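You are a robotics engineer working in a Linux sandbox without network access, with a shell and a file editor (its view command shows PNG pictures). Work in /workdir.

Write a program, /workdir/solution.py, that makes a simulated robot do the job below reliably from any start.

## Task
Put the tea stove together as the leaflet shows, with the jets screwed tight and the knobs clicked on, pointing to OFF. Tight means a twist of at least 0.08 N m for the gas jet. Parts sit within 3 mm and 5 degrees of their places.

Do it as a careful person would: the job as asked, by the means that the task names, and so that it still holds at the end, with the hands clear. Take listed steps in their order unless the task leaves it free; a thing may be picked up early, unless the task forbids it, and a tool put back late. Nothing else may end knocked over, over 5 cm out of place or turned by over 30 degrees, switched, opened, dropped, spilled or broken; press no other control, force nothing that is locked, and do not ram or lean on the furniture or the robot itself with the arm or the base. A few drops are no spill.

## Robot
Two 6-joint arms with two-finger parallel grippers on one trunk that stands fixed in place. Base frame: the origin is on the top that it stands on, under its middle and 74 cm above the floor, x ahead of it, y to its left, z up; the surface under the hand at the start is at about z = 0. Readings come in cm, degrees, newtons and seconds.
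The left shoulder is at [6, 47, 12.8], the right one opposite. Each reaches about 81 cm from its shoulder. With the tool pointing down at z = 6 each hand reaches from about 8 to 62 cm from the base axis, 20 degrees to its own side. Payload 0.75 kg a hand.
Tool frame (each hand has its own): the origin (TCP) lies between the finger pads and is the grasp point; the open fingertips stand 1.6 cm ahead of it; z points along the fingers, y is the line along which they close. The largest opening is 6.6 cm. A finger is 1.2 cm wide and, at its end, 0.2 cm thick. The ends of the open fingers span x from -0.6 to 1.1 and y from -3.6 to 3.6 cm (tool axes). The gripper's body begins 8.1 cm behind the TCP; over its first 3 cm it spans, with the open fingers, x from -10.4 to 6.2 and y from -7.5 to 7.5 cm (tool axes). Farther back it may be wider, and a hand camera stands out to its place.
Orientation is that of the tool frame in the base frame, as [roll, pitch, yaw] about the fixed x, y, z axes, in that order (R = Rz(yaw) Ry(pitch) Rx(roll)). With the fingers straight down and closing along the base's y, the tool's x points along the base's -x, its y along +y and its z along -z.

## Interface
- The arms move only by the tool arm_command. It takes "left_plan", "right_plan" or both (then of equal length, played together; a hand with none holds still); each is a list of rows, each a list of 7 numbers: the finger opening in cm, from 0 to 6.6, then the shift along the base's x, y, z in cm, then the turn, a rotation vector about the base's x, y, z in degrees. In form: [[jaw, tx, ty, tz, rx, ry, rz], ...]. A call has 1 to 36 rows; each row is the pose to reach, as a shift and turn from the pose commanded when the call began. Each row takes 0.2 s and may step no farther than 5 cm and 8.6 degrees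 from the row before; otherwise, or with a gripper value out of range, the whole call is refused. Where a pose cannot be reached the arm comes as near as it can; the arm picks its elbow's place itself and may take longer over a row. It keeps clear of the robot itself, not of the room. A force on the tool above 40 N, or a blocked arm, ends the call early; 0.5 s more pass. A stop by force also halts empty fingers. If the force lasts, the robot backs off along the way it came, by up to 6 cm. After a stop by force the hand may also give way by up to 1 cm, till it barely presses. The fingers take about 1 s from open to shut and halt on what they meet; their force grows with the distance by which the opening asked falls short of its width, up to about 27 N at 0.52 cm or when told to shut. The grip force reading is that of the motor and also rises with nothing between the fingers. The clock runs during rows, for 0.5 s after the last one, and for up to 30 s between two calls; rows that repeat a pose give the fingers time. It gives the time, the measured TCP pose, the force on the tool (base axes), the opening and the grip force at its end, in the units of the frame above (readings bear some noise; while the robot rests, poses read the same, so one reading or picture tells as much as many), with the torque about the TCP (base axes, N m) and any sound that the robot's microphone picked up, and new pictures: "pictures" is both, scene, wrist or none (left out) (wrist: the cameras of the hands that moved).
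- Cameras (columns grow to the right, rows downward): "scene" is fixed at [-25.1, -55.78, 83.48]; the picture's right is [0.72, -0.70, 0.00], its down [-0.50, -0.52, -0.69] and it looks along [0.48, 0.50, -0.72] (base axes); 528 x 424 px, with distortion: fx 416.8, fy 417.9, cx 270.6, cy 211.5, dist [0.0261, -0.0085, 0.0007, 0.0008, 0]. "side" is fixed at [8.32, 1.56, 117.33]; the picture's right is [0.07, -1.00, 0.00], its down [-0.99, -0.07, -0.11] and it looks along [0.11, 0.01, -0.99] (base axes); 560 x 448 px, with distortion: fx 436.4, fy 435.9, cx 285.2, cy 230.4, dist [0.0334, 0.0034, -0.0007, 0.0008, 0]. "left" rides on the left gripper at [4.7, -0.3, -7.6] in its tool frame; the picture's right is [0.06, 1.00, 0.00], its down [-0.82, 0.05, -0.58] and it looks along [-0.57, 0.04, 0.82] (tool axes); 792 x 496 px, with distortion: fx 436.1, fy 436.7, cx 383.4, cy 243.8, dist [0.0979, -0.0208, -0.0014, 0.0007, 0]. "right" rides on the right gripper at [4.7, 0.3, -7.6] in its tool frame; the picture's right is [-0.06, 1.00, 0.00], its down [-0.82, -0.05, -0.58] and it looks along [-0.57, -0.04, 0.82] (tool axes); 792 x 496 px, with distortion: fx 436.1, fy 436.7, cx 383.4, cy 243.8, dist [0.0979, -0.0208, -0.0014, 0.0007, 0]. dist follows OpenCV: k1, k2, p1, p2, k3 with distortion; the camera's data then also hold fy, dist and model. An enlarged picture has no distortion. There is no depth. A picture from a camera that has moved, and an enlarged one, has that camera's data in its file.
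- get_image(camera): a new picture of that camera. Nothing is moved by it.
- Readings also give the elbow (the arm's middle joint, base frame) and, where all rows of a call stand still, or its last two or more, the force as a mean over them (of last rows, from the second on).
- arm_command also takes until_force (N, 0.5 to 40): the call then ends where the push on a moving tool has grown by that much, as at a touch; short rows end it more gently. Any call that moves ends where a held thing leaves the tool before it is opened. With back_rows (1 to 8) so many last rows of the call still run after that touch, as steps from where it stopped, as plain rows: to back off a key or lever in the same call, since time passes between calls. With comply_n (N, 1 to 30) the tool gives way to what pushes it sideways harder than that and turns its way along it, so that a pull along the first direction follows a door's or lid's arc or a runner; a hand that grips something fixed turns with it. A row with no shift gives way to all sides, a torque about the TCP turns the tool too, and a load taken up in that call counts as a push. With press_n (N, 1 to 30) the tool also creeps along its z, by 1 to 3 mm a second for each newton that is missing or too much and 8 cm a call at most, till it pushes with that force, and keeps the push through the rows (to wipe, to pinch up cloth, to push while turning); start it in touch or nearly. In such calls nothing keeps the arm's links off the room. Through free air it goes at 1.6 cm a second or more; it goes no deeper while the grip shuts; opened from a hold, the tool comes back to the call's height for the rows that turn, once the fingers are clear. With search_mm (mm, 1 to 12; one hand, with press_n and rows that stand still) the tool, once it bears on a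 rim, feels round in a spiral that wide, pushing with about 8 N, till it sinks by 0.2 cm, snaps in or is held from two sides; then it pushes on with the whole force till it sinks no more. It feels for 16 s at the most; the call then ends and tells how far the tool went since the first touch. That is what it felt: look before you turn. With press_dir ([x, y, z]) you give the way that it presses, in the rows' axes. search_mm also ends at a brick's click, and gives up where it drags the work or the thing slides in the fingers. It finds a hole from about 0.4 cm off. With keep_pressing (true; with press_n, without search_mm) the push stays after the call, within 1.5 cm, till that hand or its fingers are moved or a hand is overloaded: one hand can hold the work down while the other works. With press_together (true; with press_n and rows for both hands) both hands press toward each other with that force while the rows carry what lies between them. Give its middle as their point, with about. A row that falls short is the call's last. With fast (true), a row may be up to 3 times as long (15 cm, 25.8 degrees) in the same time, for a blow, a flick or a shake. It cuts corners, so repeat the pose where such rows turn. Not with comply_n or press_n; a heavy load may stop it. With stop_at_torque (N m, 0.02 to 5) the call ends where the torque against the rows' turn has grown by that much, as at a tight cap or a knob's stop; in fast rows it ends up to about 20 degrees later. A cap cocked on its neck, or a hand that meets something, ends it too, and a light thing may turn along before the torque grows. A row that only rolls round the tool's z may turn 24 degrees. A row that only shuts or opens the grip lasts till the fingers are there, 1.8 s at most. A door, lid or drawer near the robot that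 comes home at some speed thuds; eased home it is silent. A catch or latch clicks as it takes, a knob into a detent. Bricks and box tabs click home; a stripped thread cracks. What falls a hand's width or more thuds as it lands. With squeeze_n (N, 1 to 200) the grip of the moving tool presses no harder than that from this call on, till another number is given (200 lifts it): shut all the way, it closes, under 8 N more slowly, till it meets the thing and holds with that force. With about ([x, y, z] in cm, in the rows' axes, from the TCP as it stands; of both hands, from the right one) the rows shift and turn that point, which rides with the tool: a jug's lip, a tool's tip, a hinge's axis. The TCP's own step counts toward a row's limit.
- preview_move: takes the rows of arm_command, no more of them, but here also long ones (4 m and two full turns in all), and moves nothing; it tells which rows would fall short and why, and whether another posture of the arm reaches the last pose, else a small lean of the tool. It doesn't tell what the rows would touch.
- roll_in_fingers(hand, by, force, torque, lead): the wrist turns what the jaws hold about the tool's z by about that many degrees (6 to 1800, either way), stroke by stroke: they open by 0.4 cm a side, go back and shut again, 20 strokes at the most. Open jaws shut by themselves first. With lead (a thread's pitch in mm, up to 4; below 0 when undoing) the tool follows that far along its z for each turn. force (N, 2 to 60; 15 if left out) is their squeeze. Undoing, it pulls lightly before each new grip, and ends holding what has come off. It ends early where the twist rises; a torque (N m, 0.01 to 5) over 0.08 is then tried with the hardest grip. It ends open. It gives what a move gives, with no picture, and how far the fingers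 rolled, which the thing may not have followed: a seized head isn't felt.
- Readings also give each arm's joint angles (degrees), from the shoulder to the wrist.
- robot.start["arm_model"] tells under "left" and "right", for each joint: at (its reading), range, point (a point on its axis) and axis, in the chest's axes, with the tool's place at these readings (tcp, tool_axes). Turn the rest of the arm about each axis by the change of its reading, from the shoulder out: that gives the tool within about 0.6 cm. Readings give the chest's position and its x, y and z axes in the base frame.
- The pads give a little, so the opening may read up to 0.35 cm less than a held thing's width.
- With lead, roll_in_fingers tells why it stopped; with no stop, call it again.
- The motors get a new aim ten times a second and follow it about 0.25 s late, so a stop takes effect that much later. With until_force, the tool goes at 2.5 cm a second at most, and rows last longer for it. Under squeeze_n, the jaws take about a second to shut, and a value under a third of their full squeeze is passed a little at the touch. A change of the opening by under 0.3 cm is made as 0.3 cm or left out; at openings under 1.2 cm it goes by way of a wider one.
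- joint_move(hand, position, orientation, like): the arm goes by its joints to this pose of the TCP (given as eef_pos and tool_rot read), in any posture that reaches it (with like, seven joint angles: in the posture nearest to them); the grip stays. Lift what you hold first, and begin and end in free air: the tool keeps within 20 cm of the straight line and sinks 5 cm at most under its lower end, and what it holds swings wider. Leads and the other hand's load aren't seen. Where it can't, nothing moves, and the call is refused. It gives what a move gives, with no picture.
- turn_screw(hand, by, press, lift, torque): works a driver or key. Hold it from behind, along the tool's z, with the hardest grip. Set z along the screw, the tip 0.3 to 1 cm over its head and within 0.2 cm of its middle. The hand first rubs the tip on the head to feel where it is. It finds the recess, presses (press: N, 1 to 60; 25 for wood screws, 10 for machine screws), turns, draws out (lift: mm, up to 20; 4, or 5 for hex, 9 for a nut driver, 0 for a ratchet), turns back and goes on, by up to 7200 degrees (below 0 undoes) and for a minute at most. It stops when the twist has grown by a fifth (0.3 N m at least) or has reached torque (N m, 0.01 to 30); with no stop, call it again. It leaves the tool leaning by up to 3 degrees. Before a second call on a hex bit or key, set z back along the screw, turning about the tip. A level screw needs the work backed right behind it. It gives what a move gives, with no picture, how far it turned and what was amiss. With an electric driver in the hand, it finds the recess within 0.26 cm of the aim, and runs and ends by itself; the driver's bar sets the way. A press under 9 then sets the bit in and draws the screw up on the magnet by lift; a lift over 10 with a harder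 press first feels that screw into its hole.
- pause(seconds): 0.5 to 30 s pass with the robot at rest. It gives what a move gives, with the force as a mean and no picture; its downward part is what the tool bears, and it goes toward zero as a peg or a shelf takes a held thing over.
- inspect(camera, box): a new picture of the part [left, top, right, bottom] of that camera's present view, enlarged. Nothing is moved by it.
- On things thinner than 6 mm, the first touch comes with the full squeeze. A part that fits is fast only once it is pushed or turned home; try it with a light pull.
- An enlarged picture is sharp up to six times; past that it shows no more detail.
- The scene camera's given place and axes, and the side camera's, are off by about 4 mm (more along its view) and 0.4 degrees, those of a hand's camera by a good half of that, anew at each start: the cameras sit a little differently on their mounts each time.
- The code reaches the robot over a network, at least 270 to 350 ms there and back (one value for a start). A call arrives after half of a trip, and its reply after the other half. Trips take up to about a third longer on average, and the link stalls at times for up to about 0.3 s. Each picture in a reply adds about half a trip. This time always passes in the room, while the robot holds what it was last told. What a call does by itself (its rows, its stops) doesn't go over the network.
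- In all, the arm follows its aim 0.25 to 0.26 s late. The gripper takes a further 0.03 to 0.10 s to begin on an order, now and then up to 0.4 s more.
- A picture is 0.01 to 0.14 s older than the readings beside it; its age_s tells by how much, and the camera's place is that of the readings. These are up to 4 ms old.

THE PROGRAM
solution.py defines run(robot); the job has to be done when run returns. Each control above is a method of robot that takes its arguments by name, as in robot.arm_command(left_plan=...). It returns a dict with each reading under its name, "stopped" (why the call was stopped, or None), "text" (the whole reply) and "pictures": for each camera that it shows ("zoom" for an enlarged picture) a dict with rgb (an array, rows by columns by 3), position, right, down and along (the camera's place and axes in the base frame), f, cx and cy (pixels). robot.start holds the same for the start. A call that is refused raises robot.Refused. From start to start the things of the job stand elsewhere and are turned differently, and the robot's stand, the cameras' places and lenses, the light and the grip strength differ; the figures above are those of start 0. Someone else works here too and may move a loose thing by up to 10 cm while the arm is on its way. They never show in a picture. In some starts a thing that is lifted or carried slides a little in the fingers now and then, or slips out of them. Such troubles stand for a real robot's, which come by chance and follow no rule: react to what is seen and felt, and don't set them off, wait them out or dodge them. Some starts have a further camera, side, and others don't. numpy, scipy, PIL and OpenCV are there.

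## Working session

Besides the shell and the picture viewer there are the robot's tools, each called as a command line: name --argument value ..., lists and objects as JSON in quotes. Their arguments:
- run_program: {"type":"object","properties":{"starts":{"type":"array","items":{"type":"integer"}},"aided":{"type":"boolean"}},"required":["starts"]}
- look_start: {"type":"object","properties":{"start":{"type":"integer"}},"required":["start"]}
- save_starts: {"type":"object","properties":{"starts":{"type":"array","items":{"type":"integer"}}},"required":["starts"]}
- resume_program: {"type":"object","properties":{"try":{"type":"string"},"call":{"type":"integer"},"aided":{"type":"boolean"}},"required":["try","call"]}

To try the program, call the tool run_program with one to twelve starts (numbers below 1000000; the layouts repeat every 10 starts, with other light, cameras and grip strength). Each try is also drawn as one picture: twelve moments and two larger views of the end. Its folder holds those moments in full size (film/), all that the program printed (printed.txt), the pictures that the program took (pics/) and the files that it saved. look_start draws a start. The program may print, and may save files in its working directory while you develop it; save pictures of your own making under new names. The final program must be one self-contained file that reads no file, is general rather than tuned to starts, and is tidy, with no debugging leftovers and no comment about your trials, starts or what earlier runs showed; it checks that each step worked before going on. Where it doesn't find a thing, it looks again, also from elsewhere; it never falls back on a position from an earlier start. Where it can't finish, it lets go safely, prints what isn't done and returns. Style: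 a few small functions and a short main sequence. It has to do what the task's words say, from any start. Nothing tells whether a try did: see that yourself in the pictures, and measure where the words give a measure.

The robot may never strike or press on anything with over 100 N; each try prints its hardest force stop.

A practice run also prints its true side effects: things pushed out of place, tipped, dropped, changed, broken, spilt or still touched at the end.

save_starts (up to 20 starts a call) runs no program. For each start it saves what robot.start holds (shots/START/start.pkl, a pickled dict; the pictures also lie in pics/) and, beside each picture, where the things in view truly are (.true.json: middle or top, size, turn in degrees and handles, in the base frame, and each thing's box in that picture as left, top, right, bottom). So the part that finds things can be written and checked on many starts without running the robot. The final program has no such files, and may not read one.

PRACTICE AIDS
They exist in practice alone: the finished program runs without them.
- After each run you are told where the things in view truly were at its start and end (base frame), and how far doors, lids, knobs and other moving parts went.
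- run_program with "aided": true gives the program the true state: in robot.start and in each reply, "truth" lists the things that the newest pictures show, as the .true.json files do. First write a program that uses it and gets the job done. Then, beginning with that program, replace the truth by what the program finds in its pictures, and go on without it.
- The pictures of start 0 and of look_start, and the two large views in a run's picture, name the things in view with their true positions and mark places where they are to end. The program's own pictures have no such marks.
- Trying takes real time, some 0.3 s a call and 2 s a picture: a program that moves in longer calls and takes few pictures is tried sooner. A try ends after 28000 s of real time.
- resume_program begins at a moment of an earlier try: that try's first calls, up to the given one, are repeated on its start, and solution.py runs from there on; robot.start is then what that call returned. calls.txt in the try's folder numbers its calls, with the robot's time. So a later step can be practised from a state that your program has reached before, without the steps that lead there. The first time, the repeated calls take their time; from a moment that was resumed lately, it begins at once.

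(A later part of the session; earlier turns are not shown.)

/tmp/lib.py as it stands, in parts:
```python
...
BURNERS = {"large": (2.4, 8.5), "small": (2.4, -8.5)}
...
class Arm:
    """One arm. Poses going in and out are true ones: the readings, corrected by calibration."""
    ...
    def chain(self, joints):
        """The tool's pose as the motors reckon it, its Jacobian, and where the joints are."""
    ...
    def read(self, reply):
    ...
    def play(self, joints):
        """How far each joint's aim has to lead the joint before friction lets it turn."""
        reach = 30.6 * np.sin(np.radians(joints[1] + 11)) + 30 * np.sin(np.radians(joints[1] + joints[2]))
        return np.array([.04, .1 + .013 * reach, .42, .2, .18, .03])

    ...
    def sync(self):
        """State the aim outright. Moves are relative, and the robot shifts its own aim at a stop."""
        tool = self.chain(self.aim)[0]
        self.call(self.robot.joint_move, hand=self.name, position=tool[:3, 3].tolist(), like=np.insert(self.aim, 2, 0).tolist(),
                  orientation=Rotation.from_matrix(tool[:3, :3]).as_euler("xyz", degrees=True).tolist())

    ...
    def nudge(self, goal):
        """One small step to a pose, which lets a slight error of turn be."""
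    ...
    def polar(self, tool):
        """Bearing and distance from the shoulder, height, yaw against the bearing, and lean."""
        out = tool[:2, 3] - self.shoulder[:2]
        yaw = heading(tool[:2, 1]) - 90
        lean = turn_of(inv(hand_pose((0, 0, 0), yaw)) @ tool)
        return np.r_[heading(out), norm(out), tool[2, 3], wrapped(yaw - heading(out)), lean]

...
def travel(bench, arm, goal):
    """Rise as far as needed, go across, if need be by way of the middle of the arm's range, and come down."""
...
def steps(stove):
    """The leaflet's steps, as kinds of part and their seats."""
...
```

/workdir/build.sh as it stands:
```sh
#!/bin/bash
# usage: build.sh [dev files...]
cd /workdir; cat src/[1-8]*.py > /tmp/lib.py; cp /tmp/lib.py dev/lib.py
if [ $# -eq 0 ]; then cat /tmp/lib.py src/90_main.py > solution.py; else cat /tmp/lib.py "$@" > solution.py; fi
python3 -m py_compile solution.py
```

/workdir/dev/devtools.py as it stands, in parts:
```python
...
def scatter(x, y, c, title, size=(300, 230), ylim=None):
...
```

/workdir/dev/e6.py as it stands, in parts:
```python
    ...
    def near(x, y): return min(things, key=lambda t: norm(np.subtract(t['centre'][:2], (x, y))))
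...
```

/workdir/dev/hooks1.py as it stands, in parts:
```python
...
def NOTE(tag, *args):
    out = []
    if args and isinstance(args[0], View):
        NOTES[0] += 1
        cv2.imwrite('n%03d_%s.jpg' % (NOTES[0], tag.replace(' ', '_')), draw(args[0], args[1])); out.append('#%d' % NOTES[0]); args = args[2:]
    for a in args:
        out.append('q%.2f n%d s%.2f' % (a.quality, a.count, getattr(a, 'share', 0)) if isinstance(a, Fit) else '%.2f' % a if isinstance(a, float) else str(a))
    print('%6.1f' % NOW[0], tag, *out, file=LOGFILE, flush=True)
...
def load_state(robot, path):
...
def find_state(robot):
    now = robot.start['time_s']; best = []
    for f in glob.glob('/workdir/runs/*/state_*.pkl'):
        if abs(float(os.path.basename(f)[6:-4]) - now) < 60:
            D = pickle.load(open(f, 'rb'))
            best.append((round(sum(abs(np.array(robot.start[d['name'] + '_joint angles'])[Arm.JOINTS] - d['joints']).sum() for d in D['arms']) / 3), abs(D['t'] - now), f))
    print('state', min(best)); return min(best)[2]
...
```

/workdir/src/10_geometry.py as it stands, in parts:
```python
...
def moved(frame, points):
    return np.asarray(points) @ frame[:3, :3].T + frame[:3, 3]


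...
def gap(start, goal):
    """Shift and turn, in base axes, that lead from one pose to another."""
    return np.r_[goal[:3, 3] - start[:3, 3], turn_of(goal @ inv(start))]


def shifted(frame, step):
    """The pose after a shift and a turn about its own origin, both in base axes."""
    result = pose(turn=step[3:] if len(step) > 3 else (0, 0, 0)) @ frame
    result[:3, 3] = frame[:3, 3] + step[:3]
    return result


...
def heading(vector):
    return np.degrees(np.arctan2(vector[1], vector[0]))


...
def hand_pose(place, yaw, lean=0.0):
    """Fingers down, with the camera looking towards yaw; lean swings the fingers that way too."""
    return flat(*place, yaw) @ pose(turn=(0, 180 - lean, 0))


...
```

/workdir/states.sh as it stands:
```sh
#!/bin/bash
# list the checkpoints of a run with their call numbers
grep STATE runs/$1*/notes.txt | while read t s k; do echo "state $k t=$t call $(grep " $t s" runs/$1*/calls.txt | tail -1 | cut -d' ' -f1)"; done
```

View /workdir/v/a.png

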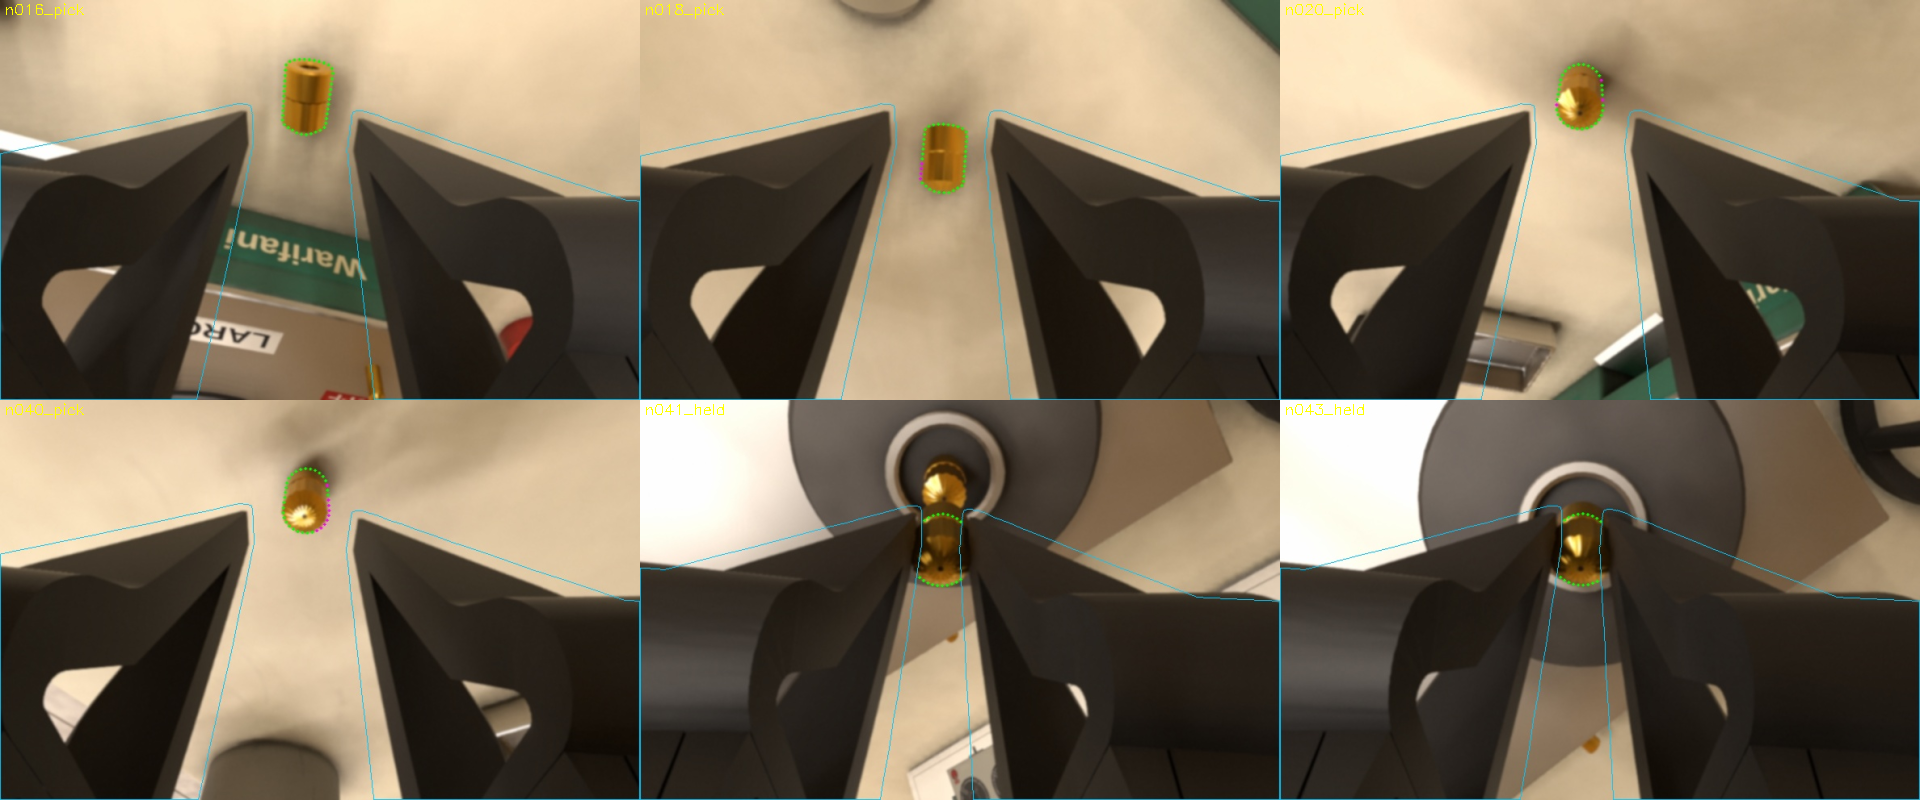

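```bash
cd /workdir; cat > dev/show2.py <<'E'
import pickle,sys,numpy as np
np.set_printoptions(precision=2,suppress=True,linewidth=220)
S=pickle.load(open('/workdir/runs/%s/steps.pkl'%sys.argv[1],'rb')); t0,t1=map(float,sys.argv[2:4])
for s,n in zip(S,S[1:]):
    if t0<=s['t']<=t1: print('%6.1f'%s['t'],s['tool'][:3,3],'F',s['force'].round(),'w%.2f'%s['opening'],'q6 %4.0f'%s['joints'][5],'lag',(n['aim']-s['joints']) if n['arm']==s['arm'] else '', 'STOP' if 'stopped' in s['text'] else '')
E
python3 dev/show2.py 030_start28 640 666; echo; python3 dev/show2.py 030_start21 638 665;  sed -n '/ 590.5 plan/,/RETRY/p' runs/030_start28/notes.txt | cut -c1-170
```

```text
 640.1 [41.34 -3.76 10.81] F [ 1.  0. -3.] w1.45 q6    4 lag [-0.06 -1.38 -0.92 -0.09  0.3   0.03] 
 641.2 [41.32 -3.75 10.42] F [ 2.  0. -2.] w1.45 q6    3 lag [ 0.01 -1.53 -0.21  0.28  0.01  0.09] 
 642.3 [41.29 -3.63 11.04] F [ -9. -13.  -4.] w1.45 q6    4 lag [ 0.03 -0.96 -0.65  0.08  0.07  0.08] 
 643.3 [41.18 -3.76 10.35] F [11. 14.  3.] w1.45 q6    4 lag [-0.1  -1.8   0.15  0.15 -0.28  0.03] 
 644.3 [41.25 -3.67 10.35] F [-13. -17.  -4.] w1.45 q6    3 lag [-0.11 -0.25 -1.11  0.04  0.48  0.06] 
 645.3 [41.23 -3.72 10.47] F [-11. -14.  -3.] w1.45 q6    3 lag [-0.13 -0.27 -1.37  0.03  0.58  0.03] 
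 646.2 [41.34 -3.72 10.79] F [-13. -16.  -4.] w1.45 q6    3 lag [-0.09 -0.38 -0.83 -0.22  0.09  0.09] 
 647.4 [41.36 -3.72 10.8 ] F [-12. -16.  -4.] w1.45 q6    3 lag [-0.08 -0.42 -0.73 -0.22  0.03  0.11] 
 648.6 [41.36 -3.71  9.31] F [15. 21.  1.] w1.45 q6    4 lag [-0.04 -2.53  0.23  0.01 -0.56 -0.05] 
 649.6 [41.36 -3.71  9.09] F [14. 20.  1.] w1.45 q6    4 lag [ 0.   -2.2  -0.16  0.01 -0.16  0.04] 
 650.7 [41.4  -3.68  8.78] F [16. 20. -0.] w1.45 q6    4 lag [ 0.05 -2.07 -0.56  0.01  0.04  0.02] 
 651.7 [41.42 -3.65  8.82] F [12. 14.  0.] w1.45 q6    4 lag [ 0.11 -2.11 -0.14 -0.   -0.5   0.08] 
 652.7 [41.42 -3.62  8.68] F [15. 18.  0.] w1.45 q6    4 lag [ 0.18 -2.45  0.51 -0.12 -0.8   0.06] 
 653.7 [41.24 -3.71  8.32] F [15. 19. -1.] w1.45 q6    4 lag [ 0.13 -2.41  0.05 -0.12 -0.48  0.08] 
 654.7 [41.25 -3.72  8.14] F [14. 18.  2.] w1.45 q6    4 lag [ 0.14 -2.08  0.09 -0.1  -0.38  0.04] 
 655.7 [41.25 -3.72  8.14] F [10. 14.  2.] w1.43 q6    4 lag [ 0.13 -1.81  0.14 -0.09 -0.82 -0.06] 
 656.7 [41.26 -3.72  8.13] F [11. 12.  6.] w1.43 q6    4 lag [ 0.12 -1.43  0.01 -0.06 -0.72 -0.18] 
 657.7 [41.26 -3.72  8.13] F [16. 19.  0.] w1.43 q6    4 lag [ 0.17 -2.26  0.15 -0.1  -0.43  0.03] 
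 659.0 [41.25 -3.73  8.14] F [ -7. -10.  -4.] w1.50 q6   -1 lag [0. 0. 0. 0. 0. 0.] STOP
 660.0 [41.25 -3.73  8.14] F [ 8. 10.  6.] w1.50 q6   -2 lag [ 0.   -0.02  0.04 -0.01 -0.05 -0.87] 
 664.5 [42.38 -4.59  8.56] F [-2. -3.  0.] w0.00 q6 -126 lag  STOP

 638.9 [42.24 14.59  7.62] F [1. 1. 4.] w1.44 q6 -156 lag [ 0.28 -0.64 -0.24  0.03 -0.08 -0.35] 
 640.5 [42.14 14.44  7.63] F [ 1. -1.  4.] w2.85 q6 -156 lag [ 0.04 -0.58 -0.34  0.12  0.13 -0.42] 
 644.4 [42.13 14.64  7.58] F [-4.  4.  0.] w2.85 q6  154 lag [ 0.21 -0.61 -0.35  0.08 -0.26  0.56] 
 645.5 [42.32 14.25  8.76] F [ 3. -2. -6.] w2.85 q6  155 lag [ 0.03 -2.05 -0.79  0.43  0.25  0.09] 
 646.5 [42.02 14.39  8.67] F [ 6. -6. -2.] w2.85 q6  154 lag [-0.16 -1.89 -0.01  0.1  -0.02  0.06] 
 647.5 [42.16 14.69  8.63] F [ 3. -4. -0.] w2.85 q6  154 lag [ 0.01 -1.03 -0.55 -0.26  0.42  0.23] 
 648.7 [42.28 14.76  8.44] F [-8.  8. -1.] w2.85 q6  154 lag [ 0.09 -0.29 -1.02  0.1   0.15  0.06] 
 649.7 [42.31 14.65  8.37] F [-4.  5.  2.] w2.85 q6  154 lag [ 0.28 -0.18 -0.87 -0.09  0.18  0.36] 
 650.7 [42.16 14.58  8.16] F [ 0. -0.  4.] w2.85 q6  155 lag [ 0.2  -0.28 -0.09  0.05  0.04  0.24] 
 651.8 [42.06 14.64  7.98] F [0. 0. 4.] w2.85 q6  155 lag [ 0.11 -0.25 -0.18  0.12 -0.2   0.05] 
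 652.8 [42.29 14.44  7.86] F [-4.  4.  0.] w2.85 q6  155 lag [ 0.06 -0.43 -0.75  0.15 -0.07 -0.01] 
 654.6 [42.25 14.24  7.89] F [-4.  2.  3.] w1.41 q6  155 lag [-0.09 -0.45 -0.69  0.01  0.15  0.1 ] 
 658.3 [41.58 14.35  7.83] F [-2.  3. -2.] w1.33 q6   74 lag [0. 0. 0. 0. 0. 0.] STOP
 659.4 [41.56 14.34  7.82] F [ 0. -0.  3.] w1.33 q6   73 lag [-0.03 -0.01 -0.01  0.02 -0.01 -1.01] 
 663.7 [43.14 15.81  7.87] F [-5.  5. -2.] w0.00 q6 -108 lag [0. 0. 0. 0. 0. 0.] STOP
 590.5 plan gas jet right [ 37.05 -43.88   1.  ] [ 5.69 31.2   2.4   8.79 -0.39 -4.45  0.02] seat
 602.0 pick #28 q0.97 n37 s1.00 [ 0.1  -0.05  0.05 -0.06  0.02 -6.74]
 611.4   adv [ 0.05 -0.    0.06 -0.04  0.47 -0.27] 2.00:5 1.60:5 1.20:6 0.76:6 0.44:4 0.25:5 0.15:5 -0.06:5
 613.2 gripped 1.45 [ 0.05  0.03  0.14 -0.04  0.48 -0.37]
 625.7 held #29 q1.00 n19 s0.40 [ 0.04 -0.03 -0.08 -0.09  0.05  0.39]
 625.7 stove #30 q0.99 n174 s0.14 [-0.01  0.   -0.01  0.03 -0.04 -0.  ]
 628.4 held #31 q1.00 n19 s0.40 [ 0.01  0.   -0.01 -0.13 -0.04  0.58]
 628.4 stove #32 q0.97 n151 s0.11 [-0.01 -0.01 -0.01 -0.01 -0.01 -0.02]
 635.8   adv [-0.07 -0.07 -0.6  -0.5   0.19 -0.12] 1.39:3 0.89:2 0.62:-0 0.60:6 0.60:3
 640.1 held #33 q1.00 n19 s0.39 [ 0.04 -0.   -0.07  0.06  0.1   0.09]
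 640.1 stove #34 q0.97 n154 s0.11 [-0.03 -0.02  0.01  0.02  0.    0.07]
 647.4 held #35 q1.00 n19 s0.39 [ 0.   -0.   -0.    0.07 -0.02  0.15]
 647.4 stove #36 q0.98 n153 s0.11 [-0.   -0.02 -0.    0.03  0.03  0.05]
 657.7   adv [ 0.06  0.03 -0.35 -0.67  0.73  0.53] 1.31:1 1.00:-0 1.04:0 0.90:0 0.54:-1 0.36:2 0.36:2 0.36:6 0.35:0
 659.0 reply stopped in row 3 (right hand): the torque grew by the amount asked; the commanded pose is now the measured one
 660.0 twist -2.31 0.87
 664.5 reply stopped in row 11 (right hand): the held thing left the tool; the commanded pose is now the measured one
 664.5 RETRY the right arm stopped: stopped in row 11 (right hand): the held thing left the tool; the commanded pose is now the measured one
```

```bash
cd /workdir/dev; cat > f1.py <<'E'
from lib import *
exec(open('devtools.py').read())
import types,re
def load(run):
    S=pickle.load(open('../runs/%s/steps.pkl'%run,'rb'))
    robot=types.SimpleNamespace(start=pickle.load(open('../shots/0/start.pkl','rb')))
    out={}
    for name in ('left','right'):
        arm=Arm(robot,name); rows=[]
        T=[s for s in S if s['arm']==name]
        for s,n in zip(T,T[1:]):
            if n['aim'] is None or 'stopped' in s['text'] or n['t']==s['t']: continue
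            tq=np.array(eval(re.search(name+r'_wrist_torque: (.*)',s['text']).group(1)))
            J=arm.chain(s['joints'])[1]
            tau=np.degrees(J[:3]).T@s['force']/100+J[3:].T@tq
            rows.append(np.r_[s['t'],s['joints'],n['aim']-s['joints'],tau])
        out[name]=np.array(rows)
    return out
if __name__=='__main__':
  for run in sys.argv[1:]:
    for name,R in load(run).items():
        d=np.diff(R,axis=0); near=(abs(d[:,1:6]).max(axis=1)<2.5)&(d[:,0]<2)&(abs(d[:,6])<3)
        k=[];res=[];f=[]
        for j in range(6):
            x,y=d[near,13+j],d[near,7+j]
            s=(y@y)/(x@y); c=np.corrcoef(x,y)[0,1]; k.append(1/s); res.append(c)
            mv=abs(d[:,1+j])>.5; f.append(np.median(-np.sign(d[mv&near,1+j])*R[1:][mv&near,13+j]) if (mv&near).any() else 0)
        print(run,name,near.sum(),'k',np.array(k),'corr',np.array(res),'fric',np.array(f),'play',-np.array(f)/k)
E
python3 f1.py 030_start2{0,1,2,3,4,5,6,7,8,9} 025_start16
```

```text
030_start20 left 936 k [-0.92 -0.97 -2.63 -0.34  0.35 -0.08] corr [-0.24 -0.3  -0.52 -0.25  0.07 -0.34] fric [-0.04  0.83  2.25  0.02 -0.08 -0.02] play [-0.05  0.86  0.86  0.05  0.22 -0.25]
030_start20 right 106 k [ 0.2  -0.9  -3.28 -0.17 -1.84  0.  ] corr [ 0.08 -0.46 -0.64 -0.18 -0.35  0.02] fric [ 0.06  0.82  1.73 -0.19  0.13 -0.05] play [-0.31  0.92  0.53 -1.11  0.07 11.23]
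030_start21 left 412 k [-0.19 -0.47 -4.81 -0.38  0.58 -0.04] corr [-0.05 -0.19 -0.69 -0.28  0.08 -0.15] fric [ 0.02  0.48  2.21  0.03  0.01 -0.01] play [ 0.11  1.02  0.46  0.07 -0.02 -0.39]
030_start21 right 164 k [ 0.02 -0.33 -5.02 -0.09 -0.4  -0.  ] corr [ 0.01 -0.22 -0.82 -0.14 -0.06 -0.01] fric [-0.01 -0.21  3.06  0.03 -0.06 -0.  ] play [ 0.54 -0.63  0.61  0.32 -0.16 -1.75]
030_start22 left 824 k [-0.96  0.2  -4.29 -0.2   1.14 -0.02] corr [-0.21  0.06 -0.69 -0.1   0.17 -0.08] fric [ 0.11  0.92  2.16 -0.08 -0.07 -0.02] play [ 0.11 -4.64  0.5  -0.39  0.06 -0.78]
030_start22 right 311 k [-0.21 -0.47 -5.22 -0.1   0.71 -0.  ] corr [-0.07 -0.22 -0.75 -0.07  0.11 -0.02] fric [ 0.08  0.64  3.41 -0.02 -0.38  0.02] play [ 0.37  1.35  0.65 -0.19  0.54  5.3 ]
030_start23 left 230 k [-0.12 -0.   -5.6  -0.38  2.25 -0.07] corr [-0.03 -0.   -0.81 -0.27  0.28 -0.28] fric [ 0.02  1.06  2.93  0.07 -0.04  0.01] play [  0.16 438.23   0.52   0.17   0.02   0.18]
030_start23 right 312 k [-0.48 -0.83 -5.08 -0.18  0.33 -0.04] corr [-0.11 -0.37 -0.75 -0.12  0.05 -0.16] fric [ 0.15  0.99  3.    0.02 -0.13 -0.02] play [ 0.31  1.19  0.59  0.09  0.38 -0.6 ]
030_start24 left 467 k [-0.94 -0.98 -4.52 -0.43  0.41 -0.04] corr [-0.34 -0.25 -0.66 -0.32  0.07 -0.16] fric [ 0.06  0.96  3.39 -0.03 -0.22 -0.01] play [ 0.06  0.98  0.75 -0.07  0.53 -0.3 ]
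030_start24 right 101 k [ 0.18 -1.29 -3.95 -0.35 -1.28 -0.02] corr [ 0.03 -0.52 -0.58 -0.15 -0.2  -0.08] fric [ 0.05  0.92  2.51 -0.22 -0.05 -0.02] play [-0.31  0.71  0.64 -0.64 -0.04 -0.92]
030_start25 left 164 k [-0.35 -0.5  -4.92  0.01 -0.63 -0.01] corr [-0.09 -0.31 -0.83  0.01 -0.11 -0.05] fric [ 0.1   0.64  1.08  0.04  0.39 -0.02] play [ 0.3   1.28  0.22 -2.62  0.62 -1.27]
030_start25 right 414 k [-0.77  0.83 -3.77 -0.28  2.18 -0.05] corr [-0.25  0.28 -0.55 -0.17  0.25 -0.19] fric [ 0.09  0.41  4.05  0.   -1.06  0.  ] play [ 0.11 -0.49  1.07  0.01  0.49  0.07]
030_start26 left 279 k [-0.43 -0.71 -4.64 -0.19  0.06 -0.07] corr [-0.15 -0.37 -0.74 -0.12  0.01 -0.36] fric [ 0.03  0.89  1.97  0.04  0.07 -0.01] play [ 0.08  1.26  0.42  0.21 -1.12 -0.11]
030_start26 right 210 k [-0.54  0.47 -4.56 -0.45  2.02 -0.04] corr [-0.16  0.18 -0.7  -0.25  0.23 -0.15] fric [ 0.09  0.69  3.7   0.03 -0.1  -0.01] play [ 0.16 -1.46  0.81  0.06  0.05 -0.14]
030_start27 left 254 k [-0.94  0.14 -4.67 -0.13  1.64  0.03] corr [-0.22  0.06 -0.69 -0.09  0.22  0.14] fric [ 0.05  0.75  2.73 -0.   -0.01  0.01] play [ 0.05 -5.34  0.59 -0.01  0.01 -0.51]
030_start27 right 433 k [-0.39 -0.55 -5.39 -0.06  0.59 -0.02] corr [-0.09 -0.23 -0.77 -0.1   0.09 -0.14] fric [ 0.12  0.01  2.78  0.01 -0.48 -0.01] play [ 0.31  0.02  0.52  0.18  0.82 -0.43]
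030_start28 left 244 k [-0.18 -0.48 -5.03 -0.22 -0.85 -0.04] corr [-0.08 -0.25 -0.73 -0.18 -0.12 -0.22] fric [ 0.06  0.19  1.34 -0.02  0.01  0.02] play [ 0.33  0.4   0.27 -0.11  0.01  0.59]
030_start28 right 184 k [-0.4   0.54 -5.47 -0.55  1.7  -0.01] corr [-0.09  0.26 -0.79 -0.26  0.18 -0.05] fric [ 0.23  0.11  3.18  0.04 -0.23 -0.03] play [ 0.58 -0.2   0.58  0.08  0.14 -1.94]
030_start29 left 176 k [-0.02  0.58 -4.6  -0.34  1.47 -0.05] corr [-0.01  0.23 -0.64 -0.32  0.14 -0.27] fric [ 0.16 -0.4   4.27  0.06 -2.18  0.02] play [6.94 0.7  0.93 0.19 1.48 0.47]
030_start29 right 336 k [-0.19 -0.39 -5.62  0.03  0.31 -0.06] corr [-0.05 -0.17 -0.82  0.03  0.05 -0.27] fric [ 0.1   0.81  2.75 -0.   -0.13 -0.02] play [ 0.51  2.06  0.49  0.02  0.42 -0.31]
025_start16 left 740 k [-0.36 -0.8  -4.01 -0.1   0.2  -0.04] corr [-0.14 -0.29 -0.73 -0.11  0.06 -0.24] fric [ 0.08  1.02  1.58  0.01  0.04 -0.01] play [ 0.23  1.28  0.39  0.13 -0.22 -0.2 ]
025_start16 right 232 k [-0.7  -0.66 -4.81 -0.17  0.67 -0.02] corr [-0.26 -0.23 -0.79 -0.2   0.13 -0.11] fric [ 0.21  0.96  2.66  0.04 -0.32 -0.03] play [ 0.31  1.46  0.55  0.23  0.48 -1.43]
```

```bash
cd /workdir/dev; cat > f2.py <<'E'
from f1 import *
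arm=Arm(types.SimpleNamespace(start=pickle.load(open('../shots/0/start.pkl','rb'))),'left')
ALL=[[] for _ in range(6)]
for run in sys.argv[1:]:
    for name,R in load(run).items():
        d=np.diff(R,axis=0); Q=R[1:]; out=[]
        for j in range(5):
            idx=np.where((abs(d[:,1+j])>.12))[0]; P=[]
            for a,b in zip(idx,idx[1:]):
                if d[a,1+j]*d[b,1+j]<0 and Q[b,0]-Q[a,0]<4 and abs(Q[b,1:6]-Q[a,1:6]).max()<4 and abs(Q[b,6]-Q[a,6])<5:
                    p=(Q[b,7+j]-Q[a,7+j])*np.sign(d[b,1+j])/2
                    P.append((p,arm.play(Q[b,1:7])[j])); ALL[j].append((p,*Q[b,1:7],abs(d[b,1+j]),abs(d[a,1+j])))
            P=np.array(P) if P else np.zeros((1,2))+1e-9
            out.append('%.2f/%.2f(%d)'%(np.median(P[:,0]),np.median(P[:,1]),len(P)))
        print(run,'%5s'%name,*out)
ims=[]
for j in range(5):
    A=np.array(ALL[j]); q=A[:,1:7]
    reach=30.6*np.sin(np.radians(q[:,1]+11))+30*np.sin(np.radians(q[:,1]+q[:,2]))
    ims.append(np.vstack([scatter(reach,A[:,0],q[:,2],'j%d play vs reach'%(j+1),(380,300)),scatter(np.minimum(A[:,7],2),A[:,0],reach,'vs move',(380,300)),scatter(q[:,1]+q[:,2],A[:,0],reach,'vs forearm angle',(380,300))]))
cv2.imwrite('../v/a.png',np.hstack(ims))
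E
python3 f2.py 030_start2{0,1,2,3,4,5,6,7,8,9} 025_start1{2,4,5,6}
```

```text
030_start20  left 0.02/0.04(56) 0.27/0.79(94) 0.25/0.42(176) 0.03/0.20(67) 0.01/0.18(142)
030_start20 right 0.13/0.04(4) 0.47/0.50(15) 0.37/0.42(12) 0.03/0.20(12) 0.06/0.18(13)
030_start21  left -0.02/0.04(24) 0.59/0.62(51) 0.29/0.42(66) 0.05/0.20(56) 0.06/0.18(59)
030_start21 right 0.02/0.04(7) 0.48/0.54(21) 0.30/0.42(19) 0.02/0.20(33) 0.07/0.18(14)
030_start22  left 0.10/0.04(19) 0.43/0.55(60) 0.30/0.42(88) 0.10/0.20(61) 0.10/0.18(70)
030_start22 right 0.02/0.04(25) 0.55/0.58(52) 0.34/0.42(49) 0.02/0.20(48) 0.07/0.18(52)
030_start23  left 0.02/0.04(11) 0.54/0.53(28) 0.34/0.42(26) 0.10/0.20(26) 0.09/0.18(27)
030_start23 right 0.02/0.04(17) 0.61/0.67(42) 0.28/0.42(48) 0.06/0.20(33) 0.07/0.18(46)
030_start24  left 0.04/0.04(38) 0.52/0.71(45) 0.35/0.42(78) 0.08/0.20(45) 0.12/0.18(69)
030_start24 right 0.01/0.04(10) 0.35/0.42(13) 0.22/0.42(12) 0.05/0.20(10) -0.03/0.18(10)
030_start25  left 0.06/0.04(3) 0.50/0.52(21) 0.29/0.42(27) 0.07/0.20(27) 0.18/0.18(14)
030_start25 right 0.04/0.04(20) 0.53/0.84(78) 0.26/0.42(90) 0.07/0.20(47) -0.01/0.18(76)
030_start26  left 0.11/0.04(20) 0.55/0.53(28) 0.29/0.42(34) 0.14/0.20(39) 0.10/0.18(35)
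030_start26 right 0.04/0.04(11) 0.62/0.62(33) 0.36/0.42(35) 0.10/0.20(35) 0.05/0.18(39)
030_start27  left 0.06/0.04(9) 0.55/0.60(39) 0.33/0.42(50) 0.08/0.20(31) 0.10/0.18(40)
030_start27 right 0.00/0.04(29) 0.64/0.71(42) 0.31/0.42(94) -0.01/0.20(74) 0.00/0.18(84)
030_start28  left 0.15/0.04(5) 0.48/0.54(31) 0.32/0.42(44) 0.06/0.20(27) 0.06/0.18(36)
030_start28 right 0.04/0.04(1) 0.49/0.44(24) 0.35/0.42(35) 0.12/0.20(23) 0.08/0.18(20)
030_start29  left -0.02/0.04(7) 0.46/0.58(33) 0.39/0.42(24) 0.10/0.20(26) 0.08/0.18(29)
030_start29 right 0.03/0.04(36) 0.48/0.57(36) 0.33/0.42(69) 0.02/0.20(55) 0.08/0.18(45)
025_start12  left 0.13/0.04(18) 0.63/0.57(55) 0.45/0.42(83) 0.08/0.20(63) 0.11/0.18(55)
025_start12 right 0.11/0.04(45) 0.56/0.56(51) 0.40/0.42(64) 0.09/0.20(97) 0.16/0.18(70)
025_start14  left 0.05/0.04(16) 0.60/0.58(44) 0.40/0.42(55) 0.04/0.20(65) 0.16/0.18(46)
025_start14 right 0.06/0.04(60) 0.56/0.63(199) 0.42/0.42(302) 0.10/0.20(189) 0.10/0.18(284)
025_start15  left 0.14/0.04(19) 0.58/0.61(63) 0.29/0.42(124) 0.10/0.20(125) 0.16/0.18(88)
025_start15 right 0.12/0.04(94) 0.61/0.62(170) 0.40/0.42(342) 0.09/0.20(311) 0.12/0.18(330)
025_start16  left 0.09/0.04(44) 0.59/0.55(57) 0.40/0.42(92) 0.07/0.20(93) 0.11/0.18(86)
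025_start16 right 0.06/0.04(20) 0.57/0.54(22) 0.43/0.42(35) 0.12/0.20(39) 0.15/0.18(47)
```

View /workdir/v/a.png

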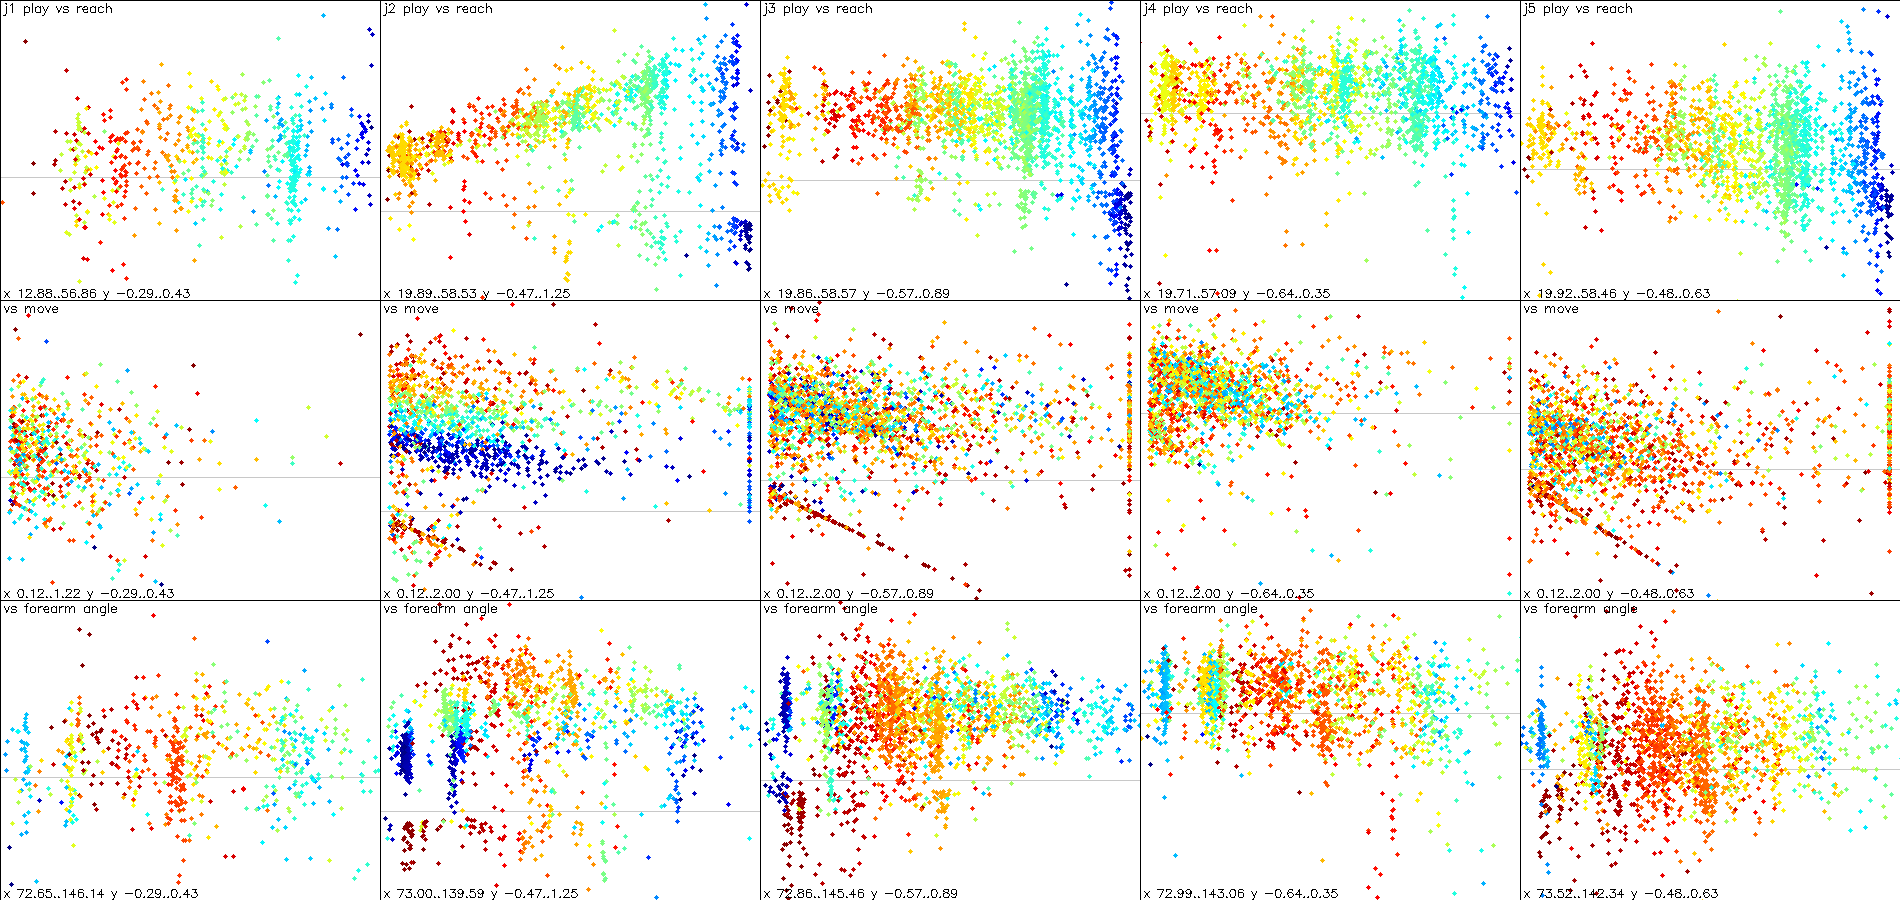

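```bash
cd /workdir; cat > dev/x6.py <<'E'
def run(robot):
    try:
        bench, first = load_state(robot, find_state(robot))
        _send = Arm.send
        def jsend(self, aims, rest=0, **o):
            if len(aims) > 1 or rest or o: return _send(self, aims, rest, **o)
            self.aim = aims[-1]; self.sync()
        def rsend(self, aims, rest=0, **o):
            return _send(self, aims, rest or (3 if len(aims) == 1 else 0), **o)
        for arm, spot in ((bench.arms[1], 'small'), (bench.arms[0], 'large')):
            p = moved(bench.stove, (*BURNERS[spot], 10)); goal = hand_pose(p, heading(p - arm.shoulder), 0)
            arm.jaw = 6.6; travel(bench, arm, goal)
            NOTE('ARM', arm.name, arm.polar(goal), arm.joints)
            for name, f in (('rows', _send), ('joint', jsend), ('rest', rsend)):
                Arm.send = f; rng = np.random.default_rng(1); E = []; t = NOW[0]; arm.sync()
                for k in range(24):
                    g = shifted(goal, rng.uniform(-1, 1, 3) * (.2, .2, .4)); arm.nudge(g); E.append(gap(g, arm.tool))
                    if arm.name == 'right' and k < 10: NOTE('   ', E[-1], 'lag', arm.aim - arm.joints)
                NOTE('RESULT', name, np.sqrt(np.mean(np.square(E), axis=0)), NOW[0] - t)
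                Arm.send = _send
    finally:
        pickle.dump(STEPLOG, open('steps.pkl', 'wb'))
E
./build.sh dev/hooks1.py dev/x6.py; ./states.sh 030_start28
```

```text
state 0 t=251.2 call 113
state 1 t=520.7 call 288
```

resume_program --try "030_start28" --call 113

```text
start 28: the program ran to its end; ended at 457 s after 161 calls; force stops 0; side effects: none; picture: runs/031_start28/film.png
truly, at the start (base frame, cm): pan support middle [49.0, 35.8, 3.3], turned 17.0 degrees; mixer cup middle [26.9, 39.4, 1.5], turned 99.0 degrees; large flame crown middle [60.1, -32.9, 1.0], turned -90.0 degrees; large burner cap middle [15.1, 33.5, 0.9], turned 3.0 degrees; pan support middle [40.7, -22.8, 3.3], turned -90.0 degrees; mixer cup middle [18.1, 5.9, 1.5], turned -80.0 degrees; small flame crown middle [19.4, 19.2, 1.0], turned -106.0 degrees; small burner cap middle [42.7, -39.0, 0.9], turned 39.0 degrees; spill pan middle [26.1, -19.6, 1.3], turned 165.0 degrees; gas jet middle [36.7, 42.9, 0.8], turned -160.0 degrees; gas knob middle [24.5, 52.0, 1.3], turned 69.0 degrees; gas jet middle [36.1, -39.5, 0.8], turned -66.0 degrees; gas knob middle [25.9, -35.1, 1.3], turned 154.0 degrees
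truly, at the end (base frame, cm): pan support middle [49.0, 35.8, 3.3], turned 17.0 degrees; mixer cup middle [26.9, 39.4, 1.5], turned 99.0 degrees; large flame crown middle [60.1, -32.9, 1.0], turned -90.0 degrees; large burner cap middle [15.1, 33.5, 0.9], turned 3.0 degrees; pan support middle [40.7, -22.8, 3.3], turned -90.0 degrees; mixer cup middle [18.1, 5.9, 1.5], turned -80.0 degrees; small flame crown middle [19.4, 19.2, 1.0], turned -106.0 degrees; small burner cap middle [42.7, -39.0, 0.9], turned 39.0 degrees; spill pan middle [26.1, -19.6, 1.3], turned 165.0 degrees; gas jet middle [36.7, 42.9, 0.8], turned -160.0 degrees; gas knob middle [24.5, 52.0, 1.3], turned 69.0 degrees; gas jet middle [36.1, -39.5, 0.8], turned -66.0 degrees; gas knob middle [25.9, -35.1, 1.3], turned 154.0 degrees; leaflet middle [68.2, 0.3, 13.3], turned -91.0 degrees
state (0, 0.0, '/workdir/runs/030_start28/state_251.2.pkl')
```

```bash
cd /workdir; cut -c1-170 runs/031_start28/notes.txt
```

```text
 257.5 ARM right [50.78 55.89 10.    0.    0.    0.    0.  ] [51.99 49.5  36.58 -3.19 93.13 -0.92]
 259.7     [-0.11 -0.04 -0.48  0.    0.3   0.1 ] lag [-0.29 -0.28 -1.21  0.32  0.67 -0.18]
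 260.8     [-0.02 -0.11 -0.23 -0.21  0.48  0.17] lag [-0.23 -0.2  -1.81  0.32  0.91 -0.05]
 261.8     [ 0.09 -0.05  0.31 -0.06  0.35  0.16] lag [-0.11 -0.1  -1.38  0.33  0.59  0.04]
 262.7     [ 0.2  -0.2  -0.02 -0.33  0.82  0.15] lag [ 0.24 -2.44  0.25  0.14 -0.52  0.37]
 263.7     [0.04 0.08 0.03 0.13 0.45 0.2 ] lag [ 0.29 -1.17 -0.78 -0.44  0.13  0.45]
 264.7     [-0.07  0.03  0.02 -0.1   0.    0.12] lag [-0.04 -2.19 -0.36  0.06  0.06  0.09]
 265.7     [ 0.08  0.03 -0.05  0.06 -0.12  0.14] lag [ 0.09 -1.93 -1.31  0.05  0.44  0.21]
 266.7     [ 0.03 -0.03  0.33  0.27 -0.17  0.09] lag [ 0.16 -1.14 -1.04 -0.04  0.17  0.23]
 267.7     [-0.07  0.13  0.44  0.75 -0.54  0.14] lag [-0.05 -0.01 -1.16 -0.06  0.3   0.09]
 268.8     [-0.02  0.   -0.51 -0.1   0.    0.11] lag [-0.08 -2.76  0.73 -0.32 -0.78  0.03]
 283.0 RESULT rows [0.12 0.11 0.31 0.36 0.43 0.17] 25.50
 285.0     [ 0.06 -0.07 -0.05  0.11  0.1   0.14] lag [ 0.08 -0.43 -0.87  0.02  0.3   0.26]
 286.0     [-0.13  0.14 -0.09 -0.04  0.08  0.16] lag [-0.23 -1.61 -0.55  0.11  0.15  0.  ]
 287.1     [-0.09  0.06  0.32 -0.03  0.07  0.32] lag [-0.34 -2.01  0.21  0.11 -0.53  0.05]
 288.1     [ 0.17 -0.19 -0.38 -0.42  0.38  0.27] lag [-0.01 -2.57  0.44  0.13 -0.71  0.26]
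 289.2     [ 0.13 -0.06  0.11  0.09  0.1  -0.13] lag [ 0.17 -0.21 -1.48  0.03  0.62  0.03]
 290.2     [ 0.03  0.11 -0.27 -0.28  0.27 -0.14] lag [ 0.01 -2.84  0.66  0.13 -0.48 -0.05]
 291.2     [-0.01 -0.06  0.11 -0.28  0.27  0.  ] lag [ 0.11 -2.65 -0.32  0.14 -0.17  0.18]
 292.3     [-0.01 -0.03  0.48  0.16  0.04 -0.07] lag [ 0.16 -0.27 -0.74  0.04  0.04  0.14]
 293.3     [-0.12  0.08 -0.18 -0.22  0.34  0.03] lag [-0.07 -0.94  0.21  0.04 -1.09  0.07]
 294.5     [ 0.1   0.24  0.1   0.48 -0.21 -0.03] lag [-0.14 -2.38 -0.04  0.02 -0.17 -0.07]
 309.1 RESULT joint [0.12 0.12 0.27 0.44 0.47 0.17] 26.10
 311.7     [-0.02 -0.07  0.07  0.52 -0.49  0.04] lag [-0.09 -0.11 -1.    0.19  0.36  0.04]
 313.3     [ 0.03  0.05  0.17  0.45 -0.43  0.01] lag [-0.18 -0.81 -0.06  0.2  -0.4  -0.07]
 314.9     [-0.02  0.   -0.38  0.42 -0.15 -0.03] lag [-0.04 -2.14 -0.46 -0.   -0.04  0.  ]
 316.5     [ 0.32  0.02  0.27  0.97 -0.58 -0.02] lag [ 0.21 -2.11 -0.77 -0.02  0.17  0.26]
 318.1     [ 0.08  0.14  0.04  0.72 -1.03  0.01] lag [ 0.09 -2.26 -0.13 -0.13 -0.01  0.18]
 319.7     [-0.14  0.27 -0.01  0.63 -0.83  0.1 ] lag [-0.25 -2.5   0.32  0.16 -0.04 -0.06]
 321.4     [-0.15 -0.16 -0.06  0.45 -0.43  0.11] lag [-0.25 -1.96 -0.8   0.12  0.68 -0.05]
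 322.9     [-0.06 -0.15 -0.12  0.04  0.02  0.04] lag [-0.12 -0.5  -0.65  0.03  0.12 -0.02]
 324.6     [-0.12 -0.08 -0.03 -0.35  0.32  0.13] lag [-0.24 -0.62 -0.46  0.04 -0.07 -0.  ]
 326.1     [-0.04 -0.05 -0.27 -0.61  0.79  0.25] lag [-0.09 -2.66  0.56 -0.15 -0.37  0.18]
 348.5 RESULT rest [0.13 0.12 0.23 0.44 0.41 0.1 ] 39.40
 366.4 ARM left [-43.65  48.83  10.     0.    -0.     0.     0.  ] [43.32 28.33 74.44  0.15 75.46  1.83]
 391.5 RESULT rows [0.14 0.1  0.18 0.33 0.39 0.14] 25.10
 417.3 RESULT joint [0.1  0.1  0.17 0.37 0.37 0.22] 25.80
 456.9 RESULT rest [0.11 0.09 0.16 0.47 0.5  0.3 ] 39.60
```

```bash
cd /workdir/dev; cat > f3.py <<'E'
from f1 import *
ims=[]
for run,names in (('031_start28',('right','left')),('030_start22',('left',))):
  for name in names:
    R=load(run)[name]; row=[]
    d=np.diff(R,axis=0); Q=R[1:]; ok=(abs(d[:,1:7]).max(axis=1)<3)&(abs(d[:,1:7]).max(axis=1)>.02)
    for j in (0,3,4,5):
        q,lag=Q[ok,1+j],Q[ok,7+j]; aim=q+lag; lag=lag-np.median(lag)
        fr=np.linspace(.2,30,30000)
        P=abs(np.exp(2j*np.pi*fr[:,None]*aim)@lag)/len(lag); P2=abs(np.exp(2j*np.pi*fr[:,None]*q).mean(axis=1))
        sel=fr>1.5
        print(run,name,j+1,len(q),'std %.2f'%lag.std(),'lag~aim period %.3f amp %.3f'%(1/fr[sel][P[sel].argmax()],2*P[sel].max()),'q period %.3f conc %.2f'%(1/fr[sel][P2[sel].argmax()],P2[sel].max()))
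        row.append(scatter(aim,q,np.arange(len(q))*1.,'%s j%d q vs aim'%(name,j+1),(420,330)) if run[:3]=='031' else scatter(d[ok,1+j]+d[ok,7+j],d[ok,1+j],np.arange(len(q))*1.,'dq vs daim',(420,330)))
    ims.append(np.hstack(row))
cv2.imwrite('../v/a.png',np.vstack(ims))
E
python3 f3.py
```

```text
031_start28 right 1 75 std 0.19 lag~aim period 0.667 amp 0.109 q period 0.665 conc 0.46
031_start28 right 4 75 std 0.19 lag~aim period 0.046 amp 0.125 q period 0.098 conc 0.75
031_start28 right 5 75 std 0.68 lag~aim period 0.050 amp 0.351 q period 0.096 conc 0.29
031_start28 right 6 75 std 0.19 lag~aim period 0.079 amp 0.107 q period 0.044 conc 0.22
031_start28 left 1 77 std 0.18 lag~aim period 0.667 amp 0.138 q period 0.667 conc 0.44
031_start28 left 4 77 std 0.09 lag~aim period 0.082 amp 0.059 q period 0.106 conc 0.48
031_start28 left 5 77 std 0.52 lag~aim period 0.126 amp 0.273 q period 0.180 conc 0.26
031_start28 left 6 77 std 0.19 lag~aim period 0.667 amp 0.110 q period 0.667 conc 0.33
030_start22 left 1 680 std 0.19 lag~aim period 0.057 amp 0.066 q period 0.299 conc 0.21
030_start22 left 4 680 std 0.24 lag~aim period 0.061 amp 0.114 q period 0.262 conc 0.23
030_start22 left 5 680 std 0.51 lag~aim period 0.045 amp 0.274 q period 0.607 conc 0.13
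030_start22 left 6 680 std 0.25 lag~aim period 0.128 amp 0.065 q period 0.429 conc 0.35
```

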